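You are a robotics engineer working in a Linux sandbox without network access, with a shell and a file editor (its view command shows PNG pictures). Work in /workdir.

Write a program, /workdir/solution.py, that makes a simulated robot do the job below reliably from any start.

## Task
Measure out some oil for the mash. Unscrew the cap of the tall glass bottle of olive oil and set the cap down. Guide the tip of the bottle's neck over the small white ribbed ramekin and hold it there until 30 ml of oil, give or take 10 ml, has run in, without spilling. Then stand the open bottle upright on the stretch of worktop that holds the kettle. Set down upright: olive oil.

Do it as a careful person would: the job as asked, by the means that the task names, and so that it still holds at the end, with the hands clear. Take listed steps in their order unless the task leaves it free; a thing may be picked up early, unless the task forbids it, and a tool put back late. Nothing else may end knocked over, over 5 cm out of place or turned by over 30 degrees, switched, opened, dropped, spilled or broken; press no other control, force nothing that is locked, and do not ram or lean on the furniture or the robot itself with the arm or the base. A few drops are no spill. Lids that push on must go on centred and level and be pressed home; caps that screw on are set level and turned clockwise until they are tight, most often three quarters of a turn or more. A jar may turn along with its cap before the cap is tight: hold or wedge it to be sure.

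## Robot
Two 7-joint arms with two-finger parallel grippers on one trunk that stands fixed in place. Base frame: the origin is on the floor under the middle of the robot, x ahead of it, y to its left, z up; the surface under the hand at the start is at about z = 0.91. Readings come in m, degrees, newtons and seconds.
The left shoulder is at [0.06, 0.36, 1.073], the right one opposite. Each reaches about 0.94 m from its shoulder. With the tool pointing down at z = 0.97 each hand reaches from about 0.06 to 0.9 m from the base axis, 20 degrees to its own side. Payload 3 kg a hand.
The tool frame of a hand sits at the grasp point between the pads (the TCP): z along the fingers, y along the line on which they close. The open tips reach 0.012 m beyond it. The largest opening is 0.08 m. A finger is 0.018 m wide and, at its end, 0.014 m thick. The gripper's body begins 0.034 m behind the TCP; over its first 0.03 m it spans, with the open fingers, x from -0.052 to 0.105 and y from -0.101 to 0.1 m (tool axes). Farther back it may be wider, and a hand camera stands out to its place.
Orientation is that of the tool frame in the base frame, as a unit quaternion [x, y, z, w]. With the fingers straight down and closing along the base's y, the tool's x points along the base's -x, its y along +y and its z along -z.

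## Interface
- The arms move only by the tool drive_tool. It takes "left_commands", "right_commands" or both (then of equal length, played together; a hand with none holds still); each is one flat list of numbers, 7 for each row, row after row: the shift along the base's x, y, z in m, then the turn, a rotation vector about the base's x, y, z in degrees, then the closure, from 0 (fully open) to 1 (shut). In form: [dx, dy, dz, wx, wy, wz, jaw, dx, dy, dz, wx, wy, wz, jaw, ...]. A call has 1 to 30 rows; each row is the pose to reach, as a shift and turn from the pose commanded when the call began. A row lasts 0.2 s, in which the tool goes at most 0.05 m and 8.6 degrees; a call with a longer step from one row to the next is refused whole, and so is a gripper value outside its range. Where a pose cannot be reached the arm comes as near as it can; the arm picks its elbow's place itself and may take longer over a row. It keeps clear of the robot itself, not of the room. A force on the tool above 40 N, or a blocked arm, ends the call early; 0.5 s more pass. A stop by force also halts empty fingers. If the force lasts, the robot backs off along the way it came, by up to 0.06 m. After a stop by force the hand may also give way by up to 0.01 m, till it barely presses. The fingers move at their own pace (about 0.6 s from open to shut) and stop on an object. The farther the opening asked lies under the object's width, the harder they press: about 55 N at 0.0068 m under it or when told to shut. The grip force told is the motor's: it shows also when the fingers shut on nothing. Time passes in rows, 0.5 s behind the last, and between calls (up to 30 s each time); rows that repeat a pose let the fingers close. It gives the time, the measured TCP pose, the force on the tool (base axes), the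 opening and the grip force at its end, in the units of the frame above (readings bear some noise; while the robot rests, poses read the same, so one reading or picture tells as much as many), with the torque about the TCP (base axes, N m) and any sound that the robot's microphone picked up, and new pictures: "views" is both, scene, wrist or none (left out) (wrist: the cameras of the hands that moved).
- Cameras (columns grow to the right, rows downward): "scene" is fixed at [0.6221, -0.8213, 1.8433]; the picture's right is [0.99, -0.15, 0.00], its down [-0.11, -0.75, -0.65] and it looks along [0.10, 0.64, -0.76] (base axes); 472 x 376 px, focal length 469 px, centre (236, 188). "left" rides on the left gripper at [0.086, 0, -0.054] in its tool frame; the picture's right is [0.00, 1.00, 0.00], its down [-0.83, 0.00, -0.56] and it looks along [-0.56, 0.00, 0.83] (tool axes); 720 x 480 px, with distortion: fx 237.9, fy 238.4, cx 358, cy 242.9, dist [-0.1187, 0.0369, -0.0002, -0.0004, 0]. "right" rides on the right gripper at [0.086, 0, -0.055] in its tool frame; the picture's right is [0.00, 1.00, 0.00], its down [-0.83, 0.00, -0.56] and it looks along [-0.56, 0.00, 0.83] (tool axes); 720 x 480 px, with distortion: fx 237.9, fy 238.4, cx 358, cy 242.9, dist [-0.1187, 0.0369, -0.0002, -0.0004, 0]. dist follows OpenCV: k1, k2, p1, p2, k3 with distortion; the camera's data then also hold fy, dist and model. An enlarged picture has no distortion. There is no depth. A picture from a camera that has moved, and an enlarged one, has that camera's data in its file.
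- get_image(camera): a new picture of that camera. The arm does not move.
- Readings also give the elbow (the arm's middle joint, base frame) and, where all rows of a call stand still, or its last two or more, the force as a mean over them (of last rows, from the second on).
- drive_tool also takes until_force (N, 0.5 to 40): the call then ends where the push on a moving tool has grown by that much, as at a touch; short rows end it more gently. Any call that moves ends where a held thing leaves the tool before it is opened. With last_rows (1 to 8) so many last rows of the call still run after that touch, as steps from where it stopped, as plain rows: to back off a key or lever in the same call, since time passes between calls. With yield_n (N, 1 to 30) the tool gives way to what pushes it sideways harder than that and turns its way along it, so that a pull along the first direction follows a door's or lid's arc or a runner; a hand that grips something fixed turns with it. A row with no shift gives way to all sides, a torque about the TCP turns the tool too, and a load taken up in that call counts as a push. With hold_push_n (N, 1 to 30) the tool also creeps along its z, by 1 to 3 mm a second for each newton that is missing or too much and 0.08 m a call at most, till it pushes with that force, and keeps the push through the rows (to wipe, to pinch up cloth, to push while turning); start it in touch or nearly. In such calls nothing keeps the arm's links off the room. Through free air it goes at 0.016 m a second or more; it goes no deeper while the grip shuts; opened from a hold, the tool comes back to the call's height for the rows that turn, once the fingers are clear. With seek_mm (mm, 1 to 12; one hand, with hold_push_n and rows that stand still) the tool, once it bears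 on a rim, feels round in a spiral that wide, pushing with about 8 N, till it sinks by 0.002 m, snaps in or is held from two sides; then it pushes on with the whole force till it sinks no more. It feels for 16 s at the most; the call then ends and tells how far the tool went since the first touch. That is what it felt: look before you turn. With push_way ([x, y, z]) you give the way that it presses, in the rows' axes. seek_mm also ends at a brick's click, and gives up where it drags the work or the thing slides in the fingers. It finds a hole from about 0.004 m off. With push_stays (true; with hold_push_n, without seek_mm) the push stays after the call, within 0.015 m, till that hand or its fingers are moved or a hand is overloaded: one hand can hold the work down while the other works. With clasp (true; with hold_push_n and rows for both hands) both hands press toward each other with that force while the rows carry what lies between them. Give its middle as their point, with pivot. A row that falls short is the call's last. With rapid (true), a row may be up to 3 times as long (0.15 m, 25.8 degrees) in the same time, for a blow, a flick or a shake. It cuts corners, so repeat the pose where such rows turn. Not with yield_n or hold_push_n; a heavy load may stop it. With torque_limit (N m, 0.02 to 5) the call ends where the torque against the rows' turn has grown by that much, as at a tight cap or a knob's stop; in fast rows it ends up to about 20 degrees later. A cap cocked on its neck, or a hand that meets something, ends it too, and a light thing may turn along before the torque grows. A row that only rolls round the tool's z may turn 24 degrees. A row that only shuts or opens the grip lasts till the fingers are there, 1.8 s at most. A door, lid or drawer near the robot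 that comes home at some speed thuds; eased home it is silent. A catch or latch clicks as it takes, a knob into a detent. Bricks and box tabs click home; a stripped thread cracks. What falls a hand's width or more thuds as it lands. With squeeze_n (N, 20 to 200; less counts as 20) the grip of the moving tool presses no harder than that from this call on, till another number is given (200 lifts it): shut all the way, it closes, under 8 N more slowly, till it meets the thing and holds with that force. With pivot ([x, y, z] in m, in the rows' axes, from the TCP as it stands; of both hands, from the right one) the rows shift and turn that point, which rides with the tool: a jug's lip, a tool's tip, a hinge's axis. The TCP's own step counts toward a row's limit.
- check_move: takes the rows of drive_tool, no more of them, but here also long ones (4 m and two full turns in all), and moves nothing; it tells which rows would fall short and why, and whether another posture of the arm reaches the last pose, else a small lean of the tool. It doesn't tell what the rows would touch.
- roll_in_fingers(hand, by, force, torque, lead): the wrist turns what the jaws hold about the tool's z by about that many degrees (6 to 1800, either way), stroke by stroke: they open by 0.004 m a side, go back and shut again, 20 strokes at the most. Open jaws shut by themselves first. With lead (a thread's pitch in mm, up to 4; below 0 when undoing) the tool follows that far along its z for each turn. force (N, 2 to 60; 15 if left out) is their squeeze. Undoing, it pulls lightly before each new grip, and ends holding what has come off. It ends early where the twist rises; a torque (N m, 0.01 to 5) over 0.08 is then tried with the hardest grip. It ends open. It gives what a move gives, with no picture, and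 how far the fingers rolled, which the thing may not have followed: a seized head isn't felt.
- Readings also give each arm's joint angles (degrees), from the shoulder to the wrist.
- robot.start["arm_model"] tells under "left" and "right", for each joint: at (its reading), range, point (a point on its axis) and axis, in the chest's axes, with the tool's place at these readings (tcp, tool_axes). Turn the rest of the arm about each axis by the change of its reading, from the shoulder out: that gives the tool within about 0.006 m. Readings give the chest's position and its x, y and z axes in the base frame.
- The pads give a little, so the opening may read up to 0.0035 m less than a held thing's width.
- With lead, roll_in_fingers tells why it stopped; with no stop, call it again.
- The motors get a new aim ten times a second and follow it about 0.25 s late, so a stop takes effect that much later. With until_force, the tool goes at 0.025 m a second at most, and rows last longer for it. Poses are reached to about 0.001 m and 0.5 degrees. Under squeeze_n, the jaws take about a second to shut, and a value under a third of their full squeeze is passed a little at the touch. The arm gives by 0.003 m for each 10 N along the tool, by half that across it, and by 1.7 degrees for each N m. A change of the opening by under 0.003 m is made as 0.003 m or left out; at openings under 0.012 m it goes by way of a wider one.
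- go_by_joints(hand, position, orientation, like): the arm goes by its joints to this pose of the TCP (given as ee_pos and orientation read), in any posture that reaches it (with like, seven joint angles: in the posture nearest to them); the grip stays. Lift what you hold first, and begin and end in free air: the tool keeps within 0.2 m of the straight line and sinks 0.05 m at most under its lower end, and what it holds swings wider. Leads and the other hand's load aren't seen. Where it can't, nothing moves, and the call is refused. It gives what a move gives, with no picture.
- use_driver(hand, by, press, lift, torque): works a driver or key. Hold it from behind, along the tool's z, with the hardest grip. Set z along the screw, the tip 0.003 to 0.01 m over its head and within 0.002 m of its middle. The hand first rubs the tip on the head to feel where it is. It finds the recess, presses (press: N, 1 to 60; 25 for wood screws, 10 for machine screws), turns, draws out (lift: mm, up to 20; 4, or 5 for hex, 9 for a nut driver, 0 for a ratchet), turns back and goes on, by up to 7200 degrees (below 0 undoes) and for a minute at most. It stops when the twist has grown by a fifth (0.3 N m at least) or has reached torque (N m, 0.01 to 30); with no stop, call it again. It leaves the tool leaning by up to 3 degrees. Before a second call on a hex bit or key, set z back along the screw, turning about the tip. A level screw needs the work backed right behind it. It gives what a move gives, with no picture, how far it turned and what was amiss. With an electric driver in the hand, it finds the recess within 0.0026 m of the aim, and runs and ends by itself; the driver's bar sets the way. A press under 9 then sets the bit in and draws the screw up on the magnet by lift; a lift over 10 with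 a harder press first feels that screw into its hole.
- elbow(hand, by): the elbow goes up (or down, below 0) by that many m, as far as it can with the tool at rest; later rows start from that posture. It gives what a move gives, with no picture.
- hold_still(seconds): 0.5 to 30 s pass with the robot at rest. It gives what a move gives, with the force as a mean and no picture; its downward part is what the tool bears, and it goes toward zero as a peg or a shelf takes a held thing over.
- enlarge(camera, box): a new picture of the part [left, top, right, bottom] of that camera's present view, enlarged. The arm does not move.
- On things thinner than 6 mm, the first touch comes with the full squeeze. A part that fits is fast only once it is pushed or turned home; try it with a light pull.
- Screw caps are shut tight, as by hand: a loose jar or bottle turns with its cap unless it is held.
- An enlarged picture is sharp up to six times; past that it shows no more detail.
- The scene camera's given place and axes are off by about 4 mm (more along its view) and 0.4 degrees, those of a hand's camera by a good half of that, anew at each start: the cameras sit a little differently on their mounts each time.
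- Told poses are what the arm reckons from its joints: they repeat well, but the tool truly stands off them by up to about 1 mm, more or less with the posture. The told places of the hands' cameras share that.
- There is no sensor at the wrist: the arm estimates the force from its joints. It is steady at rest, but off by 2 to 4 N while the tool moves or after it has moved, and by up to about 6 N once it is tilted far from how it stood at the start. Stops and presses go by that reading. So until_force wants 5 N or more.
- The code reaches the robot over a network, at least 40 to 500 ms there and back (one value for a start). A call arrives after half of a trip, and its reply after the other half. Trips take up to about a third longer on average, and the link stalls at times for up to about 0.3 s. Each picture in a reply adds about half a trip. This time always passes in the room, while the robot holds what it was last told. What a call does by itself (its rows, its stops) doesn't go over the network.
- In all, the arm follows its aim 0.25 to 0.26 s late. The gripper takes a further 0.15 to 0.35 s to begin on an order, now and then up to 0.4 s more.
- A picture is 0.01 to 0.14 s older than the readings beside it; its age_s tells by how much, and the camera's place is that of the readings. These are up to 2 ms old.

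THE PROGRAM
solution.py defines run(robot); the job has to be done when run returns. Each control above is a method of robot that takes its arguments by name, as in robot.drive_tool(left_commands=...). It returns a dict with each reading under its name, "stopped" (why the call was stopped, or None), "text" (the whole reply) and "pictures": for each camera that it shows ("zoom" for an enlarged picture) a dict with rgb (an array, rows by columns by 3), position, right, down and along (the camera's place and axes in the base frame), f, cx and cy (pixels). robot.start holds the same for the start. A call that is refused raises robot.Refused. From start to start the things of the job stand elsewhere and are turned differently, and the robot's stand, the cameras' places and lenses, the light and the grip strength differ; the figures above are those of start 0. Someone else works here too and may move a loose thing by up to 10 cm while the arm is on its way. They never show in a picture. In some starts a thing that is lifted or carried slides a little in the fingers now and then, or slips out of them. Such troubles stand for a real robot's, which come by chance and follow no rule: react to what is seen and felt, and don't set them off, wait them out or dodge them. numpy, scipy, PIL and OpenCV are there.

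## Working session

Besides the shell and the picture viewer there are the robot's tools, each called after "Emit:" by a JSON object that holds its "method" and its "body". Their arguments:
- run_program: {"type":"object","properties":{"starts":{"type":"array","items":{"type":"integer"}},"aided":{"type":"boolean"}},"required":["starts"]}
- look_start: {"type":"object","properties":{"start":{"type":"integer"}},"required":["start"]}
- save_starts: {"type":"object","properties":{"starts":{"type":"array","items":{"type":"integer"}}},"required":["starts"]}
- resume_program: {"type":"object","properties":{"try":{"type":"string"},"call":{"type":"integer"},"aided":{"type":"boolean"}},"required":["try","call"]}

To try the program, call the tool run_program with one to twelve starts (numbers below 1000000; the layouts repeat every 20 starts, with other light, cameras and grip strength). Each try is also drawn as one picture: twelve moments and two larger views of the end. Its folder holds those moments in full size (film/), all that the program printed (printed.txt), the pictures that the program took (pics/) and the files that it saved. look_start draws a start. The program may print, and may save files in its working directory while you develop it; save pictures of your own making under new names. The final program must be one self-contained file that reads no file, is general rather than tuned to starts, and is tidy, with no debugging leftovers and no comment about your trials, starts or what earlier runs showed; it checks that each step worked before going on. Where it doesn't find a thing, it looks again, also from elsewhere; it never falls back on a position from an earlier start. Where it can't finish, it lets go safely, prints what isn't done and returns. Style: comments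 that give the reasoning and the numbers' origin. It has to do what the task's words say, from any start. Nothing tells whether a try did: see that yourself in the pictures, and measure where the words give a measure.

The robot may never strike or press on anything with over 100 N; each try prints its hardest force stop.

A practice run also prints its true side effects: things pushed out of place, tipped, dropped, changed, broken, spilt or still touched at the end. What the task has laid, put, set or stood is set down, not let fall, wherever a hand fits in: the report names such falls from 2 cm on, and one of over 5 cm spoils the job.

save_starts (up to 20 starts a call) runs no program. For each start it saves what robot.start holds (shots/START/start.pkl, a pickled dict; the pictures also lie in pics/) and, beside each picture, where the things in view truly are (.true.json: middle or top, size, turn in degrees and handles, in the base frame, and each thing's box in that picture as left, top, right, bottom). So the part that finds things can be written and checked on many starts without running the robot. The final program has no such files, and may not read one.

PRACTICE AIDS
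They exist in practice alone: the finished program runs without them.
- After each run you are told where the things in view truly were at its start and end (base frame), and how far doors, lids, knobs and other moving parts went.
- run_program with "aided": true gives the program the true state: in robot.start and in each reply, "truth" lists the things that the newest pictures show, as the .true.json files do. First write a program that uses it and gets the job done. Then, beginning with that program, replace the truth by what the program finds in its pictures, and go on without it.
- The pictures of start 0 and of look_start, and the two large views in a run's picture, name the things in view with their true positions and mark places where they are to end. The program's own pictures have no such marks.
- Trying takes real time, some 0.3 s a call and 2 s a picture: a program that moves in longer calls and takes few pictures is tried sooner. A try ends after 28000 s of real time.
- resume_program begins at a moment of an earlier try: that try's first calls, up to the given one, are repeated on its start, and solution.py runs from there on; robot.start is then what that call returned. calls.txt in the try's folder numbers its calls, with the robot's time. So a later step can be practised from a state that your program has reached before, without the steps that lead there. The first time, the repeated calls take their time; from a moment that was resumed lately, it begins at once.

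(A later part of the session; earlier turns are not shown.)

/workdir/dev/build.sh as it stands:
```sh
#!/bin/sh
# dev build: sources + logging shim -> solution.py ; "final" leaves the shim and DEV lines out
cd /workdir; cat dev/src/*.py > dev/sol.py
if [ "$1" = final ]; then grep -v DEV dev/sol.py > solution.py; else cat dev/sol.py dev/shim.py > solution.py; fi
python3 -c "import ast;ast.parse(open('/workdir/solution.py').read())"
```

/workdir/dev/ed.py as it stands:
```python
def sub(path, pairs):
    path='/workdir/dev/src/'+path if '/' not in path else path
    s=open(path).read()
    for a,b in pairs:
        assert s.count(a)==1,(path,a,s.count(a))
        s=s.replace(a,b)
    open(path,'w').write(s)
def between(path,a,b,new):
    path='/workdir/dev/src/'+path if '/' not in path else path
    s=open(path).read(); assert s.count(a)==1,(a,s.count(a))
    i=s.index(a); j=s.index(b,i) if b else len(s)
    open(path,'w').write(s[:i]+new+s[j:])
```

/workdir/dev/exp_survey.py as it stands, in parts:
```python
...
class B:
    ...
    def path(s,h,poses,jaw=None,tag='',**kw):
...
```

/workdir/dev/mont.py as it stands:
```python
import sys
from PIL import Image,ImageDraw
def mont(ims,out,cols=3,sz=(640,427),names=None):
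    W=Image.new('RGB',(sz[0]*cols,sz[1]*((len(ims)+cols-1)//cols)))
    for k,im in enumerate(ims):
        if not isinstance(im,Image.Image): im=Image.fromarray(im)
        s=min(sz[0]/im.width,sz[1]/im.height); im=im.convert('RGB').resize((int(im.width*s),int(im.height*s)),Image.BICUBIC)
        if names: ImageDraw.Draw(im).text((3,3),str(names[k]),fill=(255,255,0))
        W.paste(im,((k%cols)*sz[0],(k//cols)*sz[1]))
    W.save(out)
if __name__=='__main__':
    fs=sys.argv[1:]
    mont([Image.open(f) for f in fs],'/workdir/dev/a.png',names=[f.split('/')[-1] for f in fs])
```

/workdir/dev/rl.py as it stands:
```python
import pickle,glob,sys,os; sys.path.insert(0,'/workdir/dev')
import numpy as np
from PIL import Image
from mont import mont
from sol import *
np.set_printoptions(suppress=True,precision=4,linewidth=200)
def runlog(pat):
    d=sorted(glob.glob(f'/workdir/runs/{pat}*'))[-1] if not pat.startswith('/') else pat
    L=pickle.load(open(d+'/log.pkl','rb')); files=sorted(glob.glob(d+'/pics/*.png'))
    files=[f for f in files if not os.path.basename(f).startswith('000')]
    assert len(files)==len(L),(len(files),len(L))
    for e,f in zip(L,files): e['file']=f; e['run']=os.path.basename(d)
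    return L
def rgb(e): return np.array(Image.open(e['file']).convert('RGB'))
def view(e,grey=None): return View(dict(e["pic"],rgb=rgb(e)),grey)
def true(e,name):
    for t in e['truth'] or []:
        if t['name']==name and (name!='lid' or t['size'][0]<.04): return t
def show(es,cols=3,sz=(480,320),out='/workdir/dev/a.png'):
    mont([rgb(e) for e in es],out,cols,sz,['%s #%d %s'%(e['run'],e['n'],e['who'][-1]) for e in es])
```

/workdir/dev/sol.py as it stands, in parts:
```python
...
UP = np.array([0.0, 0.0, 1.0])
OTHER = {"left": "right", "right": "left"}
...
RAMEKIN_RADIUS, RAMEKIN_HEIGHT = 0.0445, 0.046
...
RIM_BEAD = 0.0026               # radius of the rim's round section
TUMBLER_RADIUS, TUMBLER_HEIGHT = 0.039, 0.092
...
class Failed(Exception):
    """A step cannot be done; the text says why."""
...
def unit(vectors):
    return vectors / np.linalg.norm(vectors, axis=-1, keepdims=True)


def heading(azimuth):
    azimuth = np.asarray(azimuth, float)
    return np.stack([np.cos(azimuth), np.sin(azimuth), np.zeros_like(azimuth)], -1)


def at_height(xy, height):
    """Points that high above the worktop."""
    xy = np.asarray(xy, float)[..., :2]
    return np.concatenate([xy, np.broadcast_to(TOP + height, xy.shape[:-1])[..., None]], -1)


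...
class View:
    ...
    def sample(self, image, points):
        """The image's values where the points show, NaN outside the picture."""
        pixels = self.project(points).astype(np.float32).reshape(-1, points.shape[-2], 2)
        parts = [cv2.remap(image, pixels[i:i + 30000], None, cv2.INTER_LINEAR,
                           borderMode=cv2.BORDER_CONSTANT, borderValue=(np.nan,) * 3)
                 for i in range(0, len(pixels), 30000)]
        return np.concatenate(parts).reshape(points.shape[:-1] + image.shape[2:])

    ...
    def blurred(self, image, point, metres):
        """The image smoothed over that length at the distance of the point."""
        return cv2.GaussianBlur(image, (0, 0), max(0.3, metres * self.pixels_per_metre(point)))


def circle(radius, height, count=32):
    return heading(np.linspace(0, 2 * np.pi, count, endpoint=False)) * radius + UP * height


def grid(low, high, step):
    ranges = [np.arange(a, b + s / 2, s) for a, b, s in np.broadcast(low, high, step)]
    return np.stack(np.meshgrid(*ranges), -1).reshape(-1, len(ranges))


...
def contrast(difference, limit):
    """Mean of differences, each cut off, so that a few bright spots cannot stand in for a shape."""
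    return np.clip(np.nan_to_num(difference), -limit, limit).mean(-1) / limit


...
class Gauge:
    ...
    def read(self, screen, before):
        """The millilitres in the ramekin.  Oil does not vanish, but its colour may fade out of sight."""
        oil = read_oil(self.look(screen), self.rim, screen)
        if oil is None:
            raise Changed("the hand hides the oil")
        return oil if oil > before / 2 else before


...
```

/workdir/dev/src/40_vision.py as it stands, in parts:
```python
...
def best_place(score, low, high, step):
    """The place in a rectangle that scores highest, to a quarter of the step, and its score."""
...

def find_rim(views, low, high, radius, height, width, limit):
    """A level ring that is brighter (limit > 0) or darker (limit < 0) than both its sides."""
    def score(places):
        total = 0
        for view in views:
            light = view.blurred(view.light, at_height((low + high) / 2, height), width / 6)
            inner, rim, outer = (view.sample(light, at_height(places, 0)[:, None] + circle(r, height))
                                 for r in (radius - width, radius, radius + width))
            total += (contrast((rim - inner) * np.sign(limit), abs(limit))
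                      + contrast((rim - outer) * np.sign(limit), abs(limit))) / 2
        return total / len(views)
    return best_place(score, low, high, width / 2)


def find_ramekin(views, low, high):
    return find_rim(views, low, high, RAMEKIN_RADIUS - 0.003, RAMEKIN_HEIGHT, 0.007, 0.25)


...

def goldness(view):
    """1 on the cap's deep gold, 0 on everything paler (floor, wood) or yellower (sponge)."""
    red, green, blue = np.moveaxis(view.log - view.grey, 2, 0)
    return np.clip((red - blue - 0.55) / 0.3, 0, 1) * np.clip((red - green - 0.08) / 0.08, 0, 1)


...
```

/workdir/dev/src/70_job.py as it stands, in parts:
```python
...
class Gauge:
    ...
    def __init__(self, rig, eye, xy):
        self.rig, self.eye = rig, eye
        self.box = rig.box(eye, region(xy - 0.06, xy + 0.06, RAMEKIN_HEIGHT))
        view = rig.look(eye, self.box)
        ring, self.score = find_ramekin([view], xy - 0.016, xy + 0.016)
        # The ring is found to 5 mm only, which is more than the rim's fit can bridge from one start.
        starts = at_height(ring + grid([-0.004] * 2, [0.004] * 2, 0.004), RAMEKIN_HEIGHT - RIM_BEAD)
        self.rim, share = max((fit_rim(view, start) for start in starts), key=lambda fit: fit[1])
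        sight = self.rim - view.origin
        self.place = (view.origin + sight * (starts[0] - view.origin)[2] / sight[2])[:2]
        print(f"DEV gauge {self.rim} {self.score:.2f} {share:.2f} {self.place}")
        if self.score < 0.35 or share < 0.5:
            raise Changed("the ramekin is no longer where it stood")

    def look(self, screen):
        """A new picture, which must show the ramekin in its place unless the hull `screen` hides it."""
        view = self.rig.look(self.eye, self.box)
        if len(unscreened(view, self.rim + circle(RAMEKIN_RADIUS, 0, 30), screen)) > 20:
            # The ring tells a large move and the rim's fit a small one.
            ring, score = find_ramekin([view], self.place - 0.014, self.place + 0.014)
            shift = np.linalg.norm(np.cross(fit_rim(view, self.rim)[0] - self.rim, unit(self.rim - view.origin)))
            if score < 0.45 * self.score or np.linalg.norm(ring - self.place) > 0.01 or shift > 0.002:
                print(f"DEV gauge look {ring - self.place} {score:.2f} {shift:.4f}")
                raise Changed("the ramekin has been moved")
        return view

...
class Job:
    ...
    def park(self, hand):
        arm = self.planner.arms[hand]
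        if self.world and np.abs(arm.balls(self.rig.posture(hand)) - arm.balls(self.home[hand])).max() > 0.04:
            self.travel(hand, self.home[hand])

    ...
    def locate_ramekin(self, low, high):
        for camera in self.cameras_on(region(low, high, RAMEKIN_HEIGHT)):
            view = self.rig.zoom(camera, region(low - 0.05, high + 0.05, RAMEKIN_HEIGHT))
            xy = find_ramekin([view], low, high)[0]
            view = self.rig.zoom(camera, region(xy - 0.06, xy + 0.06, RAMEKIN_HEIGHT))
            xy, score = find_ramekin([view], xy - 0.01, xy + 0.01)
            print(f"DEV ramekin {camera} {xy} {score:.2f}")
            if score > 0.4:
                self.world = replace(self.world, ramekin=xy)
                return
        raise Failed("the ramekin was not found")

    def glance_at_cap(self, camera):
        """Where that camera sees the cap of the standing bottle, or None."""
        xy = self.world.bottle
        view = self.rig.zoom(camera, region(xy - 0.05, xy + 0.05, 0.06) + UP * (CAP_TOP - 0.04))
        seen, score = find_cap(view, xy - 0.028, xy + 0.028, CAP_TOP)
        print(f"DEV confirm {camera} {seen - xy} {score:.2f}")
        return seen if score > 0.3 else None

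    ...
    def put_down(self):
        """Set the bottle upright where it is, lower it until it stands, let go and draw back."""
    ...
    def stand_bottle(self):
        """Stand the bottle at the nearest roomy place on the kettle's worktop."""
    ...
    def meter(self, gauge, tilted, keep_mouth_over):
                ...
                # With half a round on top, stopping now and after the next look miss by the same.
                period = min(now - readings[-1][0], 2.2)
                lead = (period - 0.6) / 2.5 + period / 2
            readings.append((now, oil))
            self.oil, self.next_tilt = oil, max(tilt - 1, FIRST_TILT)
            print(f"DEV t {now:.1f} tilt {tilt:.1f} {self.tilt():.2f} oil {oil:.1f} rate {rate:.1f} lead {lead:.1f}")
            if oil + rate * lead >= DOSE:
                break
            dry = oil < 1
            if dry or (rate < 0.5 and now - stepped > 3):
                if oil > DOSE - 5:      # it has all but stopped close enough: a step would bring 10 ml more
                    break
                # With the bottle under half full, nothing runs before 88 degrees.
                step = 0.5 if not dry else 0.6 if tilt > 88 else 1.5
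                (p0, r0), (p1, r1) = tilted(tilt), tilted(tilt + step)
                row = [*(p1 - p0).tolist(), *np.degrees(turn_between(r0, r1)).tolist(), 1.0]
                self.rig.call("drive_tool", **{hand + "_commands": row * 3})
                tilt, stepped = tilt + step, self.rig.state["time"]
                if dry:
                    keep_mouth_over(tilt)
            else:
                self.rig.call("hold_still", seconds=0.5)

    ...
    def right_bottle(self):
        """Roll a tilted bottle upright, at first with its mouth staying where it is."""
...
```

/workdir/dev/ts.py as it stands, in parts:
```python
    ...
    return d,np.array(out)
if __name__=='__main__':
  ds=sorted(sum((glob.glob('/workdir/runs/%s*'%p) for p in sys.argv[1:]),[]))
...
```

Emit:
{"method": "run_program", "body": {"starts": [8,10,11,12,13,14], "aided": true}}

```text
start 8: the program ran to its end; ended at 236 s after 190 calls; force stops 0; side effects: none; picture: runs/027_start8/film.png
truly, at the start (base frame, m): olive oil bottle middle [0.503, -0.121, 1.054], turned 95.0 degrees; ramekin middle [0.69, 0.055, 0.933], turned -31.0 degrees; right kitchen unit worktop top [0.788, -0.149, 0.91], turned -90.0 degrees; lid middle [0.503, -0.121, 1.191], turned 95.0 degrees; tumbler middle [0.578, -0.35, 0.956], turned 180.0 degrees
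truly, at the end (base frame, m): olive oil bottle middle [0.563, -0.034, 1.054], turned 116.0 degrees; ramekin middle [0.69, 0.055, 0.933], turned -31.0 degrees; right kitchen unit worktop top [0.788, -0.149, 0.91], turned -90.0 degrees
truly, parts that move: kitchen unit cupboard drawer slides from 0 (shut) to 475 (open) mm: 0 at the start, 0 to 0 on the way, 0 at the end; kettle switch turns from 0 (shut) to 14 (open) degrees: 0 at the start, 0 to 0 on the way, 0 at the end; kettle lid turns from 0 (shut) to 82 (open) degrees: -0 at the start, -0 to -0 on the way, -0 at the end; tap lever turns from 0 (shut) to 40 (open) degrees: -0 at the start, -0 to -0 on the way, -0 at the end; tap spout turns from 0 (shut) to 60 (open) degrees: 0 at the start, 0 to 0 on the way, 0 at the end
Planning anew: the bottle slid in the fingers.
Done: 31 ml of oil are in the ramekin, and the open bottle stands on the worktop.

start 10: the program ran to its end; ended at 185 s after 160 calls; force stops 0; side effects: none; picture: runs/027_start10/film.png
truly, at the start (base frame, m): olive oil bottle middle [0.617, -0.077, 1.054], turned 162.0 degrees; ramekin middle [0.673, 0.059, 0.933], turned 178.0 degrees; right kitchen unit worktop top [0.788, -0.099, 0.91], turned -90.0 degrees; lid middle [0.617, -0.077, 1.191], turned 162.0 degrees; tumbler middle [0.535, -0.3, 0.956], turned 180.0 degrees; kettle lid middle [0.899, -0.175, 1.125], turned to -0.0 degrees (shut 0.0, open 82.0)
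truly, at the end (base frame, m): olive oil bottle middle [0.64, -0.09, 1.054], turned 168.0 degrees; ramekin middle [0.673, 0.059, 0.933], turned 178.0 degrees; right kitchen unit worktop top [0.788, -0.099, 0.91], turned -90.0 degrees
truly, parts that move: kettle lid turns from 0 (shut) to 82 (open) degrees: -0 at the start, -0 to -0 on the way, -0 at the end; kitchen unit cupboard drawer slides from 0 (shut) to 475 (open) mm: 0 at the start, 0 to 0 on the way, 0 at the end; kettle switch turns from 0 (shut) to 14 (open) degrees: 0 at the start, 0 to 0 on the way, 0 at the end; microwave door turns from 0 (shut) to 100 (open) degrees: 0 at the start, 0 to 0 on the way, 0 at the end; microwave turntable turns from 0 (shut) to 90 (open) degrees: 0 at the start, 0 to 0 on the way, 0 at the end
Done: 30 ml of oil are in the ramekin, and the open bottle stands on the worktop.

start 11: the program ran to its end; ended at 207 s after 140 calls; force stops 0; side effects: none; picture: runs/027_start11/film.png
truly, at the start (base frame, m): olive oil bottle middle [0.59, -0.092, 1.054], turned 23.0 degrees; ramekin middle [0.736, -0.029, 0.933], turned -67.0 degrees; right kitchen unit worktop top [0.788, -0.149, 0.91], turned -90.0 degrees; lid middle [0.59, -0.092, 1.191], turned 23.0 degrees
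truly, at the end (base frame, m): olive oil bottle middle [0.591, -0.073, 1.054], turned 17.0 degrees; ramekin middle [0.736, -0.029, 0.933], turned -67.0 degrees; right kitchen unit worktop top [0.788, -0.149, 0.91], turned -90.0 degrees
truly, parts that move: kitchen unit cupboard drawer slides from 0 (shut) to 475 (open) mm: 0 at the start, 0 to 0 on the way, 0 at the end; kettle switch turns from 0 (shut) to 14 (open) degrees: 0 at the start, 0 to 0 on the way, 0 at the end; kettle lid turns from 0 (shut) to 82 (open) degrees: -0 at the start, -0 to -0 on the way, -0 at the end; tap spout turns from 0 (shut) to 60 (open) degrees: 0 at the start, 0 to 0 on the way, 0 at the end; tap lever turns from 0 (shut) to 40 (open) degrees: -0 at the start, -0 to -0 on the way, -0 at the end
Done: 28 ml of oil are in the ramekin, and the open bottle stands on the worktop.

start 12: the program ran to its end; ended at 210 s after 182 calls; force stops 0; side effects: none; picture: runs/027_start12/film.png
truly, at the start (base frame, m): olive oil bottle middle [0.657, -0.22, 1.054], turned -110.0 degrees; ramekin middle [0.628, -0.032, 0.933], turned -70.0 degrees; right kitchen unit worktop top [0.788, -0.099, 0.91], turned -90.0 degrees; lid middle [0.657, -0.22, 1.191], turned -110.0 degrees
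truly, at the end (base frame, m): olive oil bottle middle [0.743, 0.072, 1.054], turned -49.0 degrees; ramekin middle [0.628, -0.032, 0.933], turned -70.0 degrees; right kitchen unit worktop top [0.788, -0.099, 0.91], turned -90.0 degrees
truly, parts that move: kettle lid turns from 0 (shut) to 82 (open) degrees: -0 at the start, -0 to -0 on the way, -0 at the end; kettle switch turns from 0 (shut) to 14 (open) degrees: 0 at the start, 0 to 0 on the way, 0 at the end; kitchen unit cupboard drawer slides from 0 (shut) to 475 (open) mm: 0 at the start, 0 to 0 on the way, 0 at the end; microwave door turns from 0 (shut) to 100 (open) degrees: 0 at the start, 0 to 0 on the way, 0 at the end; tap spout turns from 0 (shut) to 60 (open) degrees: 0 at the start, 0 to 0 on the way, 0 at the end; tap lever turns from 0 (shut) to 40 (open) degrees: -0 at the start, -0 to -0 on the way, -0 at the end
Done: 28 ml of oil are in the ramekin, and the open bottle stands on the worktop.

start 13: the program ran to its end; ended at 195 s after 118 calls; force stops 0; side effects: none; picture: runs/027_start13/film.png
truly, at the start (base frame, m): olive oil bottle middle [0.768, -0.089, 1.054], turned -115.0 degrees; ramekin middle [0.658, -0.119, 0.933], turned -104.0 degrees; right kitchen unit worktop top [0.788, -0.199, 0.91], turned -90.0 degrees; lid middle [0.768, -0.089, 1.191], turned -115.0 degrees
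truly, at the end (base frame, m): olive oil bottle middle [0.606, -0.021, 1.054], turned -114.0 degrees; ramekin middle [0.658, -0.119, 0.933], turned -104.0 degrees; right kitchen unit worktop top [0.788, -0.199, 0.91], turned -90.0 degrees
truly, parts that move: kettle lid turns from 0 (shut) to 82 (open) degrees: -0 at the start, -0 to -0 on the way, -0 at the end; kettle switch turns from 0 (shut) to 14 (open) degrees: 0 at the start, 0 to 0 on the way, 0 at the end; kitchen unit cupboard drawer slides from 0 (shut) to 475 (open) mm: 0 at the start, 0 to 0 on the way, 0 at the end; tap spout turns from 0 (shut) to 60 (open) degrees: 0 at the start, 0 to 0 on the way, 0 at the end; microwave door turns from 0 (shut) to 100 (open) degrees: 0 at the start, 0 to 0 on the way, 0 at the end
Planning anew: the bottle now stands where there is room to work.
Planning anew: the ramekin is no longer where it stood.
Giving up: the ramekin was not found.
Not done: measuring the oil (0 ml so far); standing the bottle.

start 14: the program ran to its end; ended at 187 s after 147 calls; force stops 0; side effects: none; picture: runs/027_start14/film.png
truly, at the start (base frame, m): olive oil bottle middle [0.66, -0.126, 1.054], turned -74.0 degrees; ramekin middle [0.674, -0.263, 0.933], turned 169.0 degrees; right kitchen unit worktop top [0.788, -0.199, 0.91], turned -90.0 degrees; lid middle [0.66, -0.126, 1.191], turned -74.0 degrees
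truly, at the end (base frame, m): olive oil bottle middle [0.645, -0.112, 1.054], turned -78.0 degrees; ramekin middle [0.674, -0.263, 0.933], turned 169.0 degrees; right kitchen unit worktop top [0.788, -0.199, 0.91], turned -90.0 degrees
truly, parts that move: kettle lid turns from 0 (shut) to 82 (open) degrees: -0 at the start, -0 to -0 on the way, -0 at the end; kettle switch turns from 0 (shut) to 14 (open) degrees: 0 at the start, 0 to 0 on the way, 0 at the end; kitchen unit cupboard drawer slides from 0 (shut) to 475 (open) mm: 0 at the start, 0 to 0 on the way, 0 at the end; microwave door turns from 0 (shut) to 100 (open) degrees: 0 at the start, 0 to 0 on the way, 0 at the end; tap spout turns from 0 (shut) to 60 (open) degrees: 0 at the start, 0 to 0 on the way, 0 at the end
Done: 29 ml of oil are in the ramekin, and the open bottle stands on the worktop.
```

```bash
cd /workdir; python3 dev/sum.py 027 | cut -c1-420
```

```text
== 027_start8 cpu 4.1 conf 0.89 bot:r:0.13 bot:l:0.16 bot:s:0.16 bot:r:0.90 ram:r:0.52 centre:2mm:0.49 bias:4,-1:0.46 cap:0.88 cap:0.45 cap:0.71 gauge:0.73/0.69 
  #60 ANEW: the bottle slid in the fingers. ram:l:0.83 stood:12mm:0.57 centre:6mm:0.51 bias:3,2:0.47 gauge:0.65/0.82 stood:2mm:0.58 
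  #190 Done: 31 ml of oil are in the ramekin, and the open bottle stands on the worktop.
  hold h 0.118..0.158 pitch -4..0 score>=0.34  oil |93.8° 6 22 =22.5 |92.8° 22 22 22 |93.3° 22 23 24 26 25 |93.8° 26 28 30 =30.9
== 027_start10 cpu 7.7 conf 0.87 bot:r:0.73 ram:r:0.54 centre:5mm:0.63 bias:3,2:0.46 cap:0.44 cap:0.90 cap:0.81 gauge:0.67/0.91 stood:1mm:0.64 
  #160 Done: 30 ml of oil are in the ramekin, and the open bottle stands on the worktop.
  hold h 0.119..0.121 pitch -0..0 score>=0.26  oil |95.0° 4 9 12 13 16 19 22 22 24 26 27 27 28 29 30 =30.0
== 027_start11 cpu 2.7 conf 0.75 bot:r:0.19 bot:l:0.89 ram:r:0.64 centre:4mm:0.54 bias:-2,-2:0.50 cap:0.86 cap:0.44 cap:0.78 gauge:0.83/0.84 stood:2mm:0.54 
  #140 Done: 28 ml of oil are in the ramekin, and the open bottle stands on the worktop.
  hold h 0.120..0.124 pitch -1..0 score>=0.39  oil |93.8° 5 10 15 21 22 26 28 =28.3
== 027_start12 cpu 2.3 conf 0.86 bot:r:0.57 ram:r:0.84 centre:4mm:0.70 bias:-2,0:0.55 cap:0.58 cap:0.81 cap:0.63 gauge:0.79/0.93 stood:4mm:0.59 
  #182 Done: 28 ml of oil are in the ramekin, and the open bottle stands on the worktop.
  hold h 0.119..0.121 pitch -1..0 score>=0.38  oil |93.8° 2 8 12 13 14 19 20 21 23 25 25 23 |94.3° 24 26 29 =28.3
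== 027_start13 cpu 4.9 conf 0.91 bot:r:0.60 ram:r:0.88 centre:15mm:0.32 stood:4mm:0.34 
  #42 ANEW: the bottle now stands where there is room to work. bot:r:0.18 bot:l:0.87 ram:r:0.91 centre:2mm:0.66 bias:5,-0:0.50 cap:0.60 cap:0.87 cap:0.63 gauge:0.32/0.68 
  #91 ANEW: the ramekin is no longer where it stood. ram:r:0.33 ram:s:0.36 ram:r:0.37 ram:r:0.33 
  #103 Giving up: the ramekin was not found. stood:1mm:0.65 
  #118 Not done: measuring the oil (0 ml so far); standing the bottle.
  hold h 0.120..0.120 pitch 0..0 score>=0.51  oil 
== 027_start14 cpu 2.5 conf 0.85 bot:r:0.90 ram:r:0.86 centre:8mm:0.54 bias:-0,3:0.52 cap:0.59 cap:0.74 cap:0.67 gauge:0.77/0.81 stood:2mm:0.56 
  #147 Done: 29 ml of oil are in the ramekin, and the open bottle stands on the worktop.
  hold h 0.120..0.121 pitch -0..0 score>=0.42  oil |93.8° 2 8 13 16 19 19 23 25 25 26 27 29 =29.2
```

```bash
cd /workdir; grep -E "DEV t " runs/027_start8/log.txt | sed -n '14,20p' | cut -c5-; cat > /tmp/r.py <<'E'
import sys; sys.path.insert(0,'dev')
from rl import *
L=runlog('027_start13'); es=[e for e in L if e['who'][-1] in('__init__','locate_ramekin')]
es=es[3:5]+es[6::2]; A=runlog('027_start8'); A=[e for e in A if e['who'][-1]=='read']
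show(es+A[16:20],5,(290,200)); print([(e['n'],true(e,'ramekin') and true(e,'ramekin')['centre']) for e in es])
E
python3 /tmp/r.py; grep "DEV ramekin" runs/027_start13/log.txt
```

```text
t 177.3 tilt 93.2 93.01 oil 0.0 rate 0.0 lead 1.5
t 179.1 tilt 93.8 93.99 oil 6.2 rate 1.7 lead 1.4
t 180.8 tilt 93.8 93.99 oil 22.1 rate 6.3 lead 1.3
t 186.5 tilt 92.8 92.64 oil 21.6 rate 0.0 lead 0.0
t 188.4 tilt 92.8 92.64 oil 21.6 rate 0.0 lead 1.5
t 189.7 tilt 92.8 92.64 oil 21.6 rate 0.0 lead 0.9
t 191.1 tilt 93.3 93.16 oil 22.1 rate 0.2 lead 1.0
[(48, [0.658, -0.119, 0.933]), (91, [0.658, -0.119, 0.933]), (93, [0.658, -0.119, 0.933]), (95, [0.658, -0.119, 0.933]), (98, [0.658, -0.119, 0.933]), (103, [0.658, -0.119, 0.933])]
DEV ramekin right [ 0.6522 -0.1224] 0.88
DEV ramekin right [ 0.6517 -0.1229] 0.91
DEV ramekin right [ 0.6504 -0.1225] 0.33
DEV ramekin scene [ 0.618  -0.1067] 0.36
DEV ramekin right [ 0.66   -0.1207] 0.37
DEV ramekin right [ 0.6556 -0.1312] 0.33
```

View /workdir/dev/a.png

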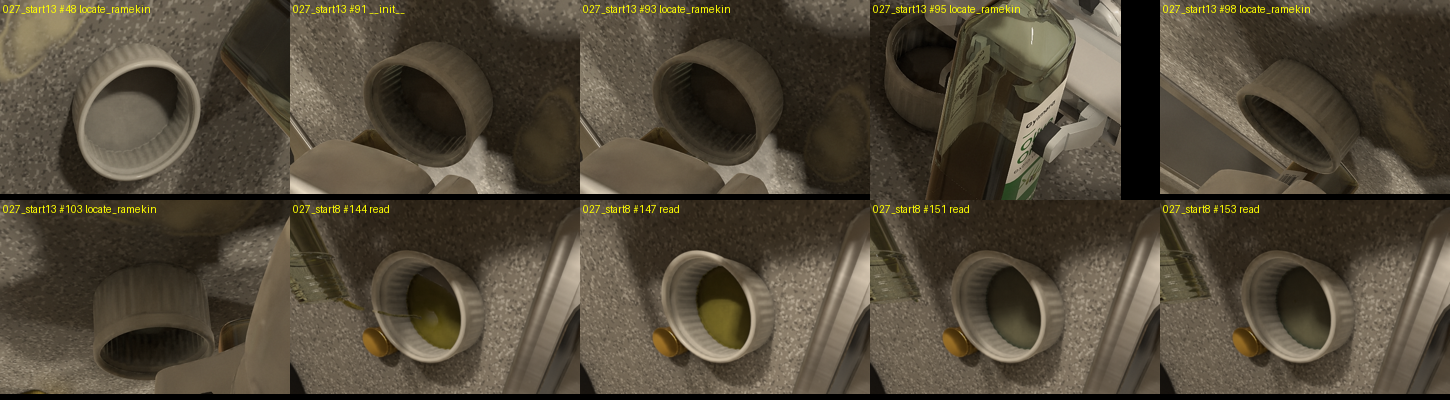

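```bash
cd /workdir; cat > dev/tr.py <<'E'
import sys,time; sys.path.insert(0,'/workdir/dev')
from rl import *
from multiprocessing import Pool
def ring(view,places,r,h,w,limit,n,blur):
    light=view.blurred(view.light,at_height(places.mean(0),h),blur)
    i,m,o=(view.sample(light,at_height(places,0)[:,None]+circle(x,h,n)) for x in (r-w,r,r+w))
    return (contrast(m-i,limit)+contrast(m-o,limit))/2
def edges(view,places,limit,n,d,blur,rough=0):
    """outer edge far side, inner edge near side, + other two weaker"""
    c=at_height(places.mean(0),.0434); light=view.blurred(view.light,c,blur)
    az=np.linspace(0,2*np.pi,n,endpoint=False); R=(RAMEKIN_RADIUS-RIM_BEAD)*heading(az)
    P=at_height(places,.0434)[:,None]+R
    nm=unit(np.cross(heading(az+np.pi/2),P-view.origin)); nm*=np.sign((nm*heading(az)).sum(-1,keepdims=True))
    m=view.sample(light,P); o=view.sample(light,P+d*nm); i=view.sample(light,P-d*nm)
    return (contrast(m-i,limit)+contrast(m-o,limit))/2
VAR={'now':lambda v,p:ring(v,p,.0415,.046,.007,.25,32,.0012),
 'l.12':lambda v,p:ring(v,p,.0415,.046,.007,.12,64,.0012),
 'l.06':lambda v,p:ring(v,p,.0415,.046,.007,.06,64,.0012),
 'e.12':lambda v,p:edges(v,p,.12,64,.0045,.0008),
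 'e.06':lambda v,p:edges(v,p,.06,64,.0045,.0008),
 'e.06w':lambda v,p:edges(v,p,.06,64,.006,.001),
}
def one(d):
    out=[]; L=runlog(d); k=0
    for j,e in enumerate(L):
        t=true(e,'ramekin'); w=e['who'][-1]
        if not t or e['kind']!='zoom': continue
        if w in('read','carry','tilt_to'):
            k+=1
            if k%12: continue
        elif w not in('locate_ramekin','__init__'): continue
        v=view(e); xy=np.array(t['centre'][:2]); row=[]
        near=grid(xy-.015,xy+.015,.0015); far=grid(xy-.12,xy+.12,.003); far=far[np.linalg.norm(far-xy,axis=1)>.025]
        for f in VAR.values():
            s=f(v,near); row+=[s.max(),f(v,far).max(),np.linalg.norm(near[s.argmax()]-xy)*1e3]
        out.append((e['run'],e['n'],e['camera'],row))
    return out
if __name__=='__main__':
    R=sum(Pool(2).map(one,[d for d in sorted(glob.glob('/workdir/runs/02[4-9]*')) if not d.startswith(('/workdir/runs/026_start10','/workdir/runs/026_start11'))]),[])
    A=np.array([r[3] for r in R]).reshape(len(R),-1,3); print(len(R))
    for i,k in enumerate(VAR): print(k,'true',np.percentile(A[:,i,0],[0,1,3,10,50]).round(2),'false',np.percentile(A[:,i,1],[50,90,99,100]).round(2),'margin',np.sort(A[:,i,0]-A[:,i,1])[:6].round(2),'err',np.percentile(A[:,i,2],[50,90,100]).round(1))
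    for j in np.argsort(A[:,4,0])[:8]: print(R[j][:3],A[j,:,0].round(2))
E
time python3 dev/tr.py
```

```text
173
now true [0.07 0.26 0.32 0.61 0.81] false [0.23 0.29 0.34 0.35] margin [-0.2  -0.08 -0.03 -0.03  0.07  0.08] err [ 4.5  8.1 18.3]
l.12 true [0.11 0.27 0.33 0.67 0.91] false [0.27 0.33 0.39 0.45] margin [-0.22 -0.13 -0.08 -0.01  0.02  0.11] err [ 4.7  9.1 15. ]
l.06 true [0.14 0.3  0.39 0.68 0.97] false [0.3  0.38 0.48 0.5 ] margin [-0.21 -0.13 -0.07 -0.   -0.    0.07] err [ 4.7  9.1 16.8]
e.12 true [0.11 0.25 0.35 0.58 0.86] false [0.24 0.3  0.36 0.4 ] margin [-0.12 -0.06 -0.04  0.04  0.05  0.06] err [ 3.4  5.4 14.2]
e.06 true [0.13 0.27 0.39 0.61 0.89] false [0.28 0.34 0.4  0.46] margin [-0.16 -0.13 -0.04  0.04  0.05  0.05] err [ 3.4  6.1 14.2]
e.06w true [0.13 0.31 0.42 0.71 0.97] false [0.3  0.38 0.44 0.47] margin [-0.24 -0.1  -0.06  0.04  0.05  0.08] err [ 4.2  7.5 16.2]
('025_start4', 75, 'scene') [0.07 0.11 0.14 0.11 0.13 0.13]
('025_start4', 74, 'scene') [0.15 0.15 0.18 0.18 0.18 0.17]
('027_start13', 94, 'scene') [0.31 0.31 0.36 0.28 0.3  0.37]
('027_start13', 95, 'scene') [0.32 0.38 0.42 0.32 0.34 0.39]
('027_start13', 92, 'right') [0.31 0.33 0.35 0.31 0.35 0.4 ]
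('027_start13', 98, 'right') [0.36 0.4  0.45 0.34 0.38 0.48]
('027_start13', 91, 'right') [0.31 0.32 0.37 0.37 0.41 0.42]
('027_start13', 93, 'right') [0.32 0.33 0.39 0.38 0.43 0.43]
real	0m44.160s
user	1m12.126s
sys	0m10.795s
```

```bash
cd /workdir; python3 - <<'E'
s=open('dev/tr.py').read()
i=s.index("VAR={"); j=s.index("def one")
s=s[:i]+'''def smooth(view,places,n=48,blur=.0004,eps=.01):
    """china is smooth along the rim's direction, the worktop is speckled"""
    c=at_height(places.mean(0),.0434); light=view.blurred(view.light,c,blur)
    az=np.linspace(0,2*np.pi,n,endpoint=False); C=at_height(places,.0434)[:,None]
    a=view.sample(light,C+.0415*heading(az)); b=view.sample(light,C+.0415*heading(az+.06))
    return 1-2*contrast(np.nan_to_num(np.abs(a-b),nan=1),.08)
def orient(view,places,blur,eps,n=64):
    c=at_height(places.mean(0),.0434); light=view.blurred(view.light,c,blur)
    az=np.linspace(0,2*np.pi,n,endpoint=False); R=(RAMEKIN_RADIUS-RIM_BEAD)*heading(az); t=heading(az+np.pi/2)
    P=at_height(places,.0434)[:,None]+R
    nm=unit(np.cross(t,P-view.origin)); nm*=np.sign((nm*heading(az)).sum(-1,keepdims=True))
    tot=0
    for s in (-1,1):
        Q=P+s*RIM_BEAD*nm; d=blur*1.5
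        a=view.sample(light,Q+d*nm)-view.sample(light,Q-d*nm); b=view.sample(light,Q+d*t)-view.sample(light,Q-d*t)
        tot=tot+np.nan_to_num((a*a-b*b)/(a*a+b*b+eps**2)).mean(-1)/2
    return tot
VAR={'now':lambda v,p:ring(v,p,.0415,.046,.007,.25,32,.0012),
 'o1':lambda v,p:orient(v,p,.001,.01),
 'o1.5':lambda v,p:orient(v,p,.0015,.02),
 'o+e':lambda v,p:(orient(v,p,.001,.015)+edges(v,p,.12,64,.005,.001))/2,
 'e+s':lambda v,p:(2*edges(v,p,.12,64,.005,.001)+smooth(v,p))/3,
}
'''+s[j:]
s=s.replace("np.argsort(A[:,4,0])[:8]","np.argsort(A[:,0,0])[:10]").replace("A[j,:,0].round(2))","A[j,:,0].round(2),A[j,:,1].round(2))")
open('dev/tr.py','w').write(s)
E
time python3 dev/tr.py
```

```text
173
now true [0.07 0.26 0.32 0.61 0.81] false [0.23 0.29 0.34 0.35] margin [-0.2  -0.08 -0.03 -0.03  0.07  0.08] err [ 4.5  8.1 18.3]
o1 true [0.14 0.35 0.52 0.79 0.88] false [0.44 0.55 0.63 0.66] margin [-0.27 -0.24 -0.01 -0.    0.04  0.04] err [ 3.   6.1 21.2]
o1.5 true [0.14 0.35 0.52 0.78 0.86] false [0.5  0.6  0.69 0.73] margin [-0.32 -0.24 -0.04 -0.02  0.04  0.07] err [ 3.4  7.5 18.3]
o+e true [0.08 0.27 0.51 0.7  0.85] false [0.24 0.31 0.38 0.44] margin [-0.16 -0.06  0.03  0.1   0.13  0.14] err [ 3.4  6.  17.5]
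e+s true [-0.03  0.16  0.3   0.52  0.74] false [0.13 0.26 0.36 0.37] margin [-0.28 -0.1  -0.1  -0.04 -0.02  0.02] err [ 3.4  6.6 16.2]
('025_start4', 75, 'scene') [ 0.07  0.14  0.14  0.08 -0.03] [0.28 0.41 0.46 0.23 0.25]
('025_start4', 74, 'scene') [0.15 0.26 0.27 0.2  0.23] [0.22 0.5  0.51 0.26 0.33]
('027_start13', 92, 'right') [0.31 0.82 0.89 0.51 0.27] [0.22 0.49 0.54 0.26 0.31]
('027_start13', 94, 'scene') [0.31 0.39 0.38 0.3  0.13] [0.34 0.4  0.41 0.26 0.24]
('027_start13', 91, 'right') [0.31 0.86 0.91 0.51 0.31] [0.17 0.42 0.56 0.2  0.16]
('027_start13', 95, 'scene') [0.32 0.42 0.41 0.35 0.16] [0.35 0.38 0.37 0.25 0.15]
('027_start13', 103, 'right') [0.32 0.72 0.79 0.54 0.36] [0.19 0.48 0.51 0.31 0.27]
('027_start13', 93, 'right') [0.32 0.88 0.92 0.53 0.33] [0.18 0.47 0.59 0.21 0.2 ]
('027_start13', 102, 'right') [0.35 0.73 0.79 0.57 0.39] [0.28 0.61 0.61 0.44 0.36]
('027_start13', 98, 'right') [0.36 0.82 0.89 0.54 0.3 ] [0.21 0.65 0.7  0.4  0.19]
real	1m18.905s
user	2m4.626s
sys	0m22.653s
```

```bash
cd /workdir; cat > /tmp/e.py <<'E'
import sys; sys.path.insert(0,'dev')
from ed import *
V='40_vision.py'; J='70_job.py'
between(V,'def find_rim(','def goldness','''def find_ramekin(view, low, high):
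    """A ring that is brighter than both its sides and whose two edges run along it.

    In the shade of an arm little of the brightness is left, but the edges keep their direction.
    """
    light = view.blurred(view.light, at_height((low + high) / 2, RAMEKIN_HEIGHT), 0.001)
    outward = circle(1, 0, 48)
    along = np.cross(UP, outward)

    def score(places):
        ring = at_height(places, RAMEKIN_HEIGHT - RIM_BEAD)[:, None] + (RAMEKIN_RADIUS - RIM_BEAD) * outward
        across, crest, total = unit(np.cross(along, ring - view.origin)), view.sample(light, ring), 0
        for side in (across, -across):
            edge = ring + RIM_BEAD * side
            steep, flat = ((view.sample(light, edge + 0.0015 * way) - view.sample(light, edge - 0.0015 * way)) ** 2
                           for way in (side, along))
            total += contrast((steep - flat) / (steep + flat + 0.015 ** 2), 1)      # 0.015 is the grain
            total += contrast(crest - view.sample(light, ring + 0.005 * side), 0.12)
        return total / 4
    return best_place(score, low, high, 0.003)


def find_tumbler(views, low, high):
    """The rim of the clear glass is a thin ring that is darker than both its sides."""
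    def score(places):
        total = 0
        for view in views:
            light = view.blurred(view.light, at_height((low + high) / 2, TUMBLER_HEIGHT), 0.0008)
            inner, rim, outer = (view.sample(light, at_height(places, 0)[:, None] + circle(radius, TUMBLER_HEIGHT))
                                 for radius in TUMBLER_RADIUS + np.array([-0.006, -0.001, 0.004]))
            total += (contrast(inner - rim, 0.25) + contrast(outer - rim, 0.25)) / 2
        return total / len(views)
    return best_place(score, low, high, 0.0025)


''')
s=open('dev/src/'+J).read().replace('find_ramekin([view],','find_ramekin(view,'); open('dev/src/'+J,'w').write(s)
sub(J,[('if self.score < 0.35 or share < 0.5:','if self.score < 0.42 or share < 0.5:'),
('if score < 0.45 * self.score or','if score < 0.33 or'),
('ring, self.score = find_ramekin','ring, score = find_ramekin'),('{self.score:.2f} {share','{score:.2f} {share'),('if self.score < 0.42','if score < 0.42'),
('''            print(f"DEV ramekin {camera} {xy} {score:.2f}")
            if score > 0.4:
                self.world = replace(self.world, ramekin=xy)
                return
        raise Failed("the ramekin was not found")
''','''            print(f"DEV ramekin {camera} {xy} {score:.2f}")
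            if score > 0.46:
                self.world = replace(self.world, ramekin=xy)
                return
        if not self.holder:
            raise Failed("the ramekin was not found")
        # The bottle and its arm may hide it.  It is let go on the spot: there is no telling what else is free.
        self.right_bottle()
        self.put_down()
        for hand in OTHER:
            self.park(hand)
        self.locate_ramekin(low, high)
'''),
('''            dry = oil < 1
            if dry or (rate < 0.5 and now - stepped > 3):
''','''            # With the bottle under half full, nothing runs before 89 degrees.
            if rate < 0.5 and (now - stepped > 3 or tilt < 89):
'''),
('''                # With the bottle under half full, nothing runs before 88 degrees.
                step = 0.5 if not dry else 0.6 if tilt > 88 else 1.5
''','''                step = np.interp(tilt, [83, 89], [1.5, 0.6])
'''),
('''                if dry:
                    keep''','''                if oil < 1:
                    keep'''),
])
E
python3 /tmp/e.py; sh dev/build.sh; grep -n "find_ramekin\|find_tumbler" dev/tv.py | head
```

```text
(no output)
```

```bash
cd /workdir; cat > /tmp/e.py <<'E'
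import sys; sys.path.insert(0,'dev')
from ed import *
sub('70_job.py',[('''        # The bottle and its arm may hide it.  It is let go on the spot: there is no telling what else is free.
        self.right_bottle()
        self.put_down()
''','''        self.right_bottle()         # the bottle and its arm may be hiding it
        self.stand_bottle()
''')])
E
python3 /tmp/e.py; sh dev/build.sh
```

```text
(no output)
```

Emit:
{"method": "run_program", "body": {"starts": [13,15,16,17,18,19], "aided": true}}

```text
start 13: the program ran to its end; ended at 273 s after 216 calls; force stops 0; side effects: none; picture: runs/028_start13/film.png
truly, at the start (base frame, m): olive oil bottle middle [0.768, -0.089, 1.054], turned -115.0 degrees; ramekin middle [0.658, -0.119, 0.933], turned -104.0 degrees; right kitchen unit worktop top [0.788, -0.199, 0.91], turned -90.0 degrees; lid middle [0.768, -0.089, 1.191], turned -115.0 degrees
truly, at the end (base frame, m): olive oil bottle middle [0.545, -0.013, 1.054], turned -133.0 degrees; ramekin middle [0.658, -0.119, 0.933], turned -103.0 degrees; right kitchen unit worktop top [0.788, -0.199, 0.91], turned -90.0 degrees
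truly, parts that move: tap spout turns from 0 (shut) to 60 (open) degrees: 0 at the start, 0 to 0 on the way, 0 at the end; kettle switch turns from 0 (shut) to 14 (open) degrees: 0 at the start, 0 to 0 on the way, 0 at the end; kitchen unit cupboard drawer slides from 0 (shut) to 475 (open) mm: 0 at the start, 0 to 0 on the way, 0 at the end; kettle lid turns from 0 (shut) to 82 (open) degrees: -0 at the start, -0 to -0 on the way, -0 at the end; microwave door turns from 0 (shut) to 100 (open) degrees: 0 at the start, 0 to 0 on the way, 0 at the end
Planning anew: the bottle now stands where there is room to work.
Done: 34 ml of oil are in the ramekin, and the open bottle stands on the worktop.

start 15: the program ran to its end; ended at 233 s after 197 calls; force stops 0; side effects: none; picture: runs/028_start15/film.png
truly, at the start (base frame, m): olive oil bottle middle [0.632, -0.059, 1.054], turned 86.0 degrees; ramekin middle [0.758, 0.042, 0.933], turned 174.0 degrees; right kitchen unit worktop top [0.788, -0.149, 0.91], turned -90.0 degrees; lid middle [0.632, -0.059, 1.191], turned 86.0 degrees
truly, at the end (base frame, m): olive oil bottle middle [0.626, -0.033, 1.054], turned 120.0 degrees; ramekin middle [0.758, 0.042, 0.933], turned 174.0 degrees; right kitchen unit worktop top [0.788, -0.149, 0.91], turned -90.0 degrees
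truly, parts that move: third wall cupboard cupboard door turns from 0 (shut) to 94 (open) degrees: 0 at the start, 0 to 0 on the way, 0 at the end; kitchen unit cupboard drawer slides from 0 (shut) to 475 (open) mm: 0 at the start, 0 to 0 on the way, 0 at the end; kettle switch turns from 0 (shut) to 14 (open) degrees: 0 at the start, 0 to 0 on the way, 0 at the end; kettle lid turns from 0 (shut) to 82 (open) degrees: -0 at the start, -0 to -0 on the way, -0 at the end; microwave door turns from 0 (shut) to 100 (open) degrees: 0 at the start, 0 to 0 on the way, 0 at the end; microwave turntable turns from 0 (shut) to 90 (open) degrees: 0 at the start, 0 to 0 on the way, 0 at the end; microwave power dial turns from 0 (shut) to 180 (open) degrees: 180 at the start, 180 to 180 on the way, 180 at the end; tap spout turns from 0 (shut) to 60 (open) degrees: 0 at the start, 0 to 0 on the way, 0 at the end
Done: 29 ml of oil are in the ramekin, and the open bottle stands on the worktop.

start 16: the program ran to its end; ended at 267 s after 256 calls; force stops 0; side effects: none; picture: runs/028_start16/film.png
truly, at the start (base frame, m): olive oil bottle middle [0.75, -0.087, 1.054], turned 179.0 degrees; ramekin middle [0.61, -0.106, 0.933], turned -113.0 degrees; right kitchen unit worktop top [0.788, -0.199, 0.91], turned -90.0 degrees; lid middle [0.75, -0.087, 1.191], turned 179.0 degrees
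truly, at the end (base frame, m): olive oil bottle middle [0.607, -0.26, 1.054], turned -179.0 degrees; ramekin middle [0.61, -0.106, 0.933], turned -113.0 degrees; right kitchen unit worktop top [0.788, -0.199, 0.91], turned -90.0 degrees
truly, parts that move: kettle lid turns from 0 (shut) to 82 (open) degrees: -0 at the start, -0 to -0 on the way, -0 at the end; kettle switch turns from 0 (shut) to 14 (open) degrees: 0 at the start, 0 to 0 on the way, 0 at the end; kitchen unit cupboard drawer slides from 0 (shut) to 475 (open) mm: 0 at the start, 0 to 0 on the way, 0 at the end; tap lever turns from 0 (shut) to 40 (open) degrees: -0 at the start, -0 to -0 on the way, -0 at the end; tap spout turns from 0 (shut) to 60 (open) degrees: 0 at the start, 0 to 0 on the way, 0 at the end
Planning anew: the bottle is not in front of the hand.
Planning anew: the bottle now stands where there is room to work.
Done: 27 ml of oil are in the ramekin, and the open bottle stands on the worktop.

start 17: the program ran to its end; ended at 258 s after 225 calls; force stops 0; side effects: none; picture: runs/028_start17/film.png
truly, at the start (base frame, m): olive oil bottle middle [0.807, -0.098, 1.054], turned -92.0 degrees; ramekin middle [0.713, -0.216, 0.933], turned 96.0 degrees; right kitchen unit worktop top [0.788, -0.199, 0.91], turned -90.0 degrees
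truly, at the end (base frame, m): olive oil bottle middle [0.625, -0.093, 1.054], turned -53.0 degrees; ramekin middle [0.713, -0.216, 0.933], turned 96.0 degrees; right kitchen unit worktop top [0.788, -0.199, 0.91], turned -90.0 degrees
truly, parts that move: kettle lid turns from 0 (shut) to 82 (open) degrees: -0 at the start, -0 to -0 on the way, -0 at the end; kettle switch turns from 0 (shut) to 14 (open) degrees: 0 at the start, 0 to 0 on the way, 0 at the end; kitchen unit cupboard drawer slides from 0 (shut) to 475 (open) mm: 0 at the start, 0 to 0 on the way, 0 at the end; microwave door turns from 0 (shut) to 100 (open) degrees: 0 at the start, 0 to 0 on the way, 0 at the end
Planning anew: the bottle now stands where there is room to work.
Done: 29 ml of oil are in the ramekin, and the open bottle stands on the worktop.

start 18: the program ran to its end; ended at 315 s after 231 calls; force stops 0; side effects: none; picture: runs/028_start18/film.png
truly, at the start (base frame, m): olive oil bottle middle [0.722, -0.193, 1.054], turned 47.0 degrees; ramekin middle [0.652, 0.066, 0.933], turned -42.0 degrees; right kitchen unit worktop top [0.788, -0.149, 0.91], turned -90.0 degrees; lid middle [0.722, -0.193, 1.191], turned 47.0 degrees
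truly, at the end (base frame, m): olive oil bottle middle [0.687, -0.083, 1.054], turned 12.0 degrees; ramekin middle [0.652, 0.066, 0.933], turned -42.0 degrees; right kitchen unit worktop top [0.788, -0.149, 0.91], turned -90.0 degrees
truly, parts that move: kettle lid turns from 0 (shut) to 82 (open) degrees: -0 at the start, -0 to -0 on the way, -0 at the end; kettle switch turns from 0 (shut) to 14 (open) degrees: 0 at the start, 0 to 0 on the way, 0 at the end; kitchen unit cupboard drawer slides from 0 (shut) to 475 (open) mm: 0 at the start, 0 to 0 on the way, 0 at the end; microwave door turns from 0 (shut) to 100 (open) degrees: 0 at the start, 0 to 0 on the way, 0 at the end
Planning anew: the bottle now stands where there is room to work.
Done: 28 ml of oil are in the ramekin, and the open bottle stands on the worktop.

start 19: the program ran to its end; ended at 350 s after 230 calls; force stops 0; side effects: none; picture: runs/028_start19/film.png
truly, at the start (base frame, m): olive oil bottle middle [0.646, -0.335, 1.054], turned -117.0 degrees; ramekin middle [0.645, -0.088, 0.933], turned 154.0 degrees; right kitchen unit worktop top [0.788, -0.199, 0.91], turned -90.0 degrees; lid middle [0.646, -0.335, 1.191], turned -117.0 degrees
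truly, at the end (base frame, m): olive oil bottle middle [0.644, -0.238, 1.054], turned -90.0 degrees; ramekin middle [0.645, -0.088, 0.933], turned 154.0 degrees; right kitchen unit worktop top [0.788, -0.199, 0.91], turned -90.0 degrees
truly, parts that move: kettle lid turns from 0 (shut) to 82 (open) degrees: -0 at the start, -0 to -0 on the way, -0 at the end; kettle switch turns from 0 (shut) to 14 (open) degrees: 0 at the start, 0 to 0 on the way, 0 at the end; kitchen unit cupboard drawer slides from 0 (shut) to 475 (open) mm: 0 at the start, 0 to 0 on the way, 0 at the end; microwave door turns from 0 (shut) to 100 (open) degrees: 0 at the start, 0 to 0 on the way, 0 at the end
Planning anew: the bottle now stands where there is room to work.
Done: 31 ml of oil are in the ramekin, and the open bottle stands on the worktop.
```

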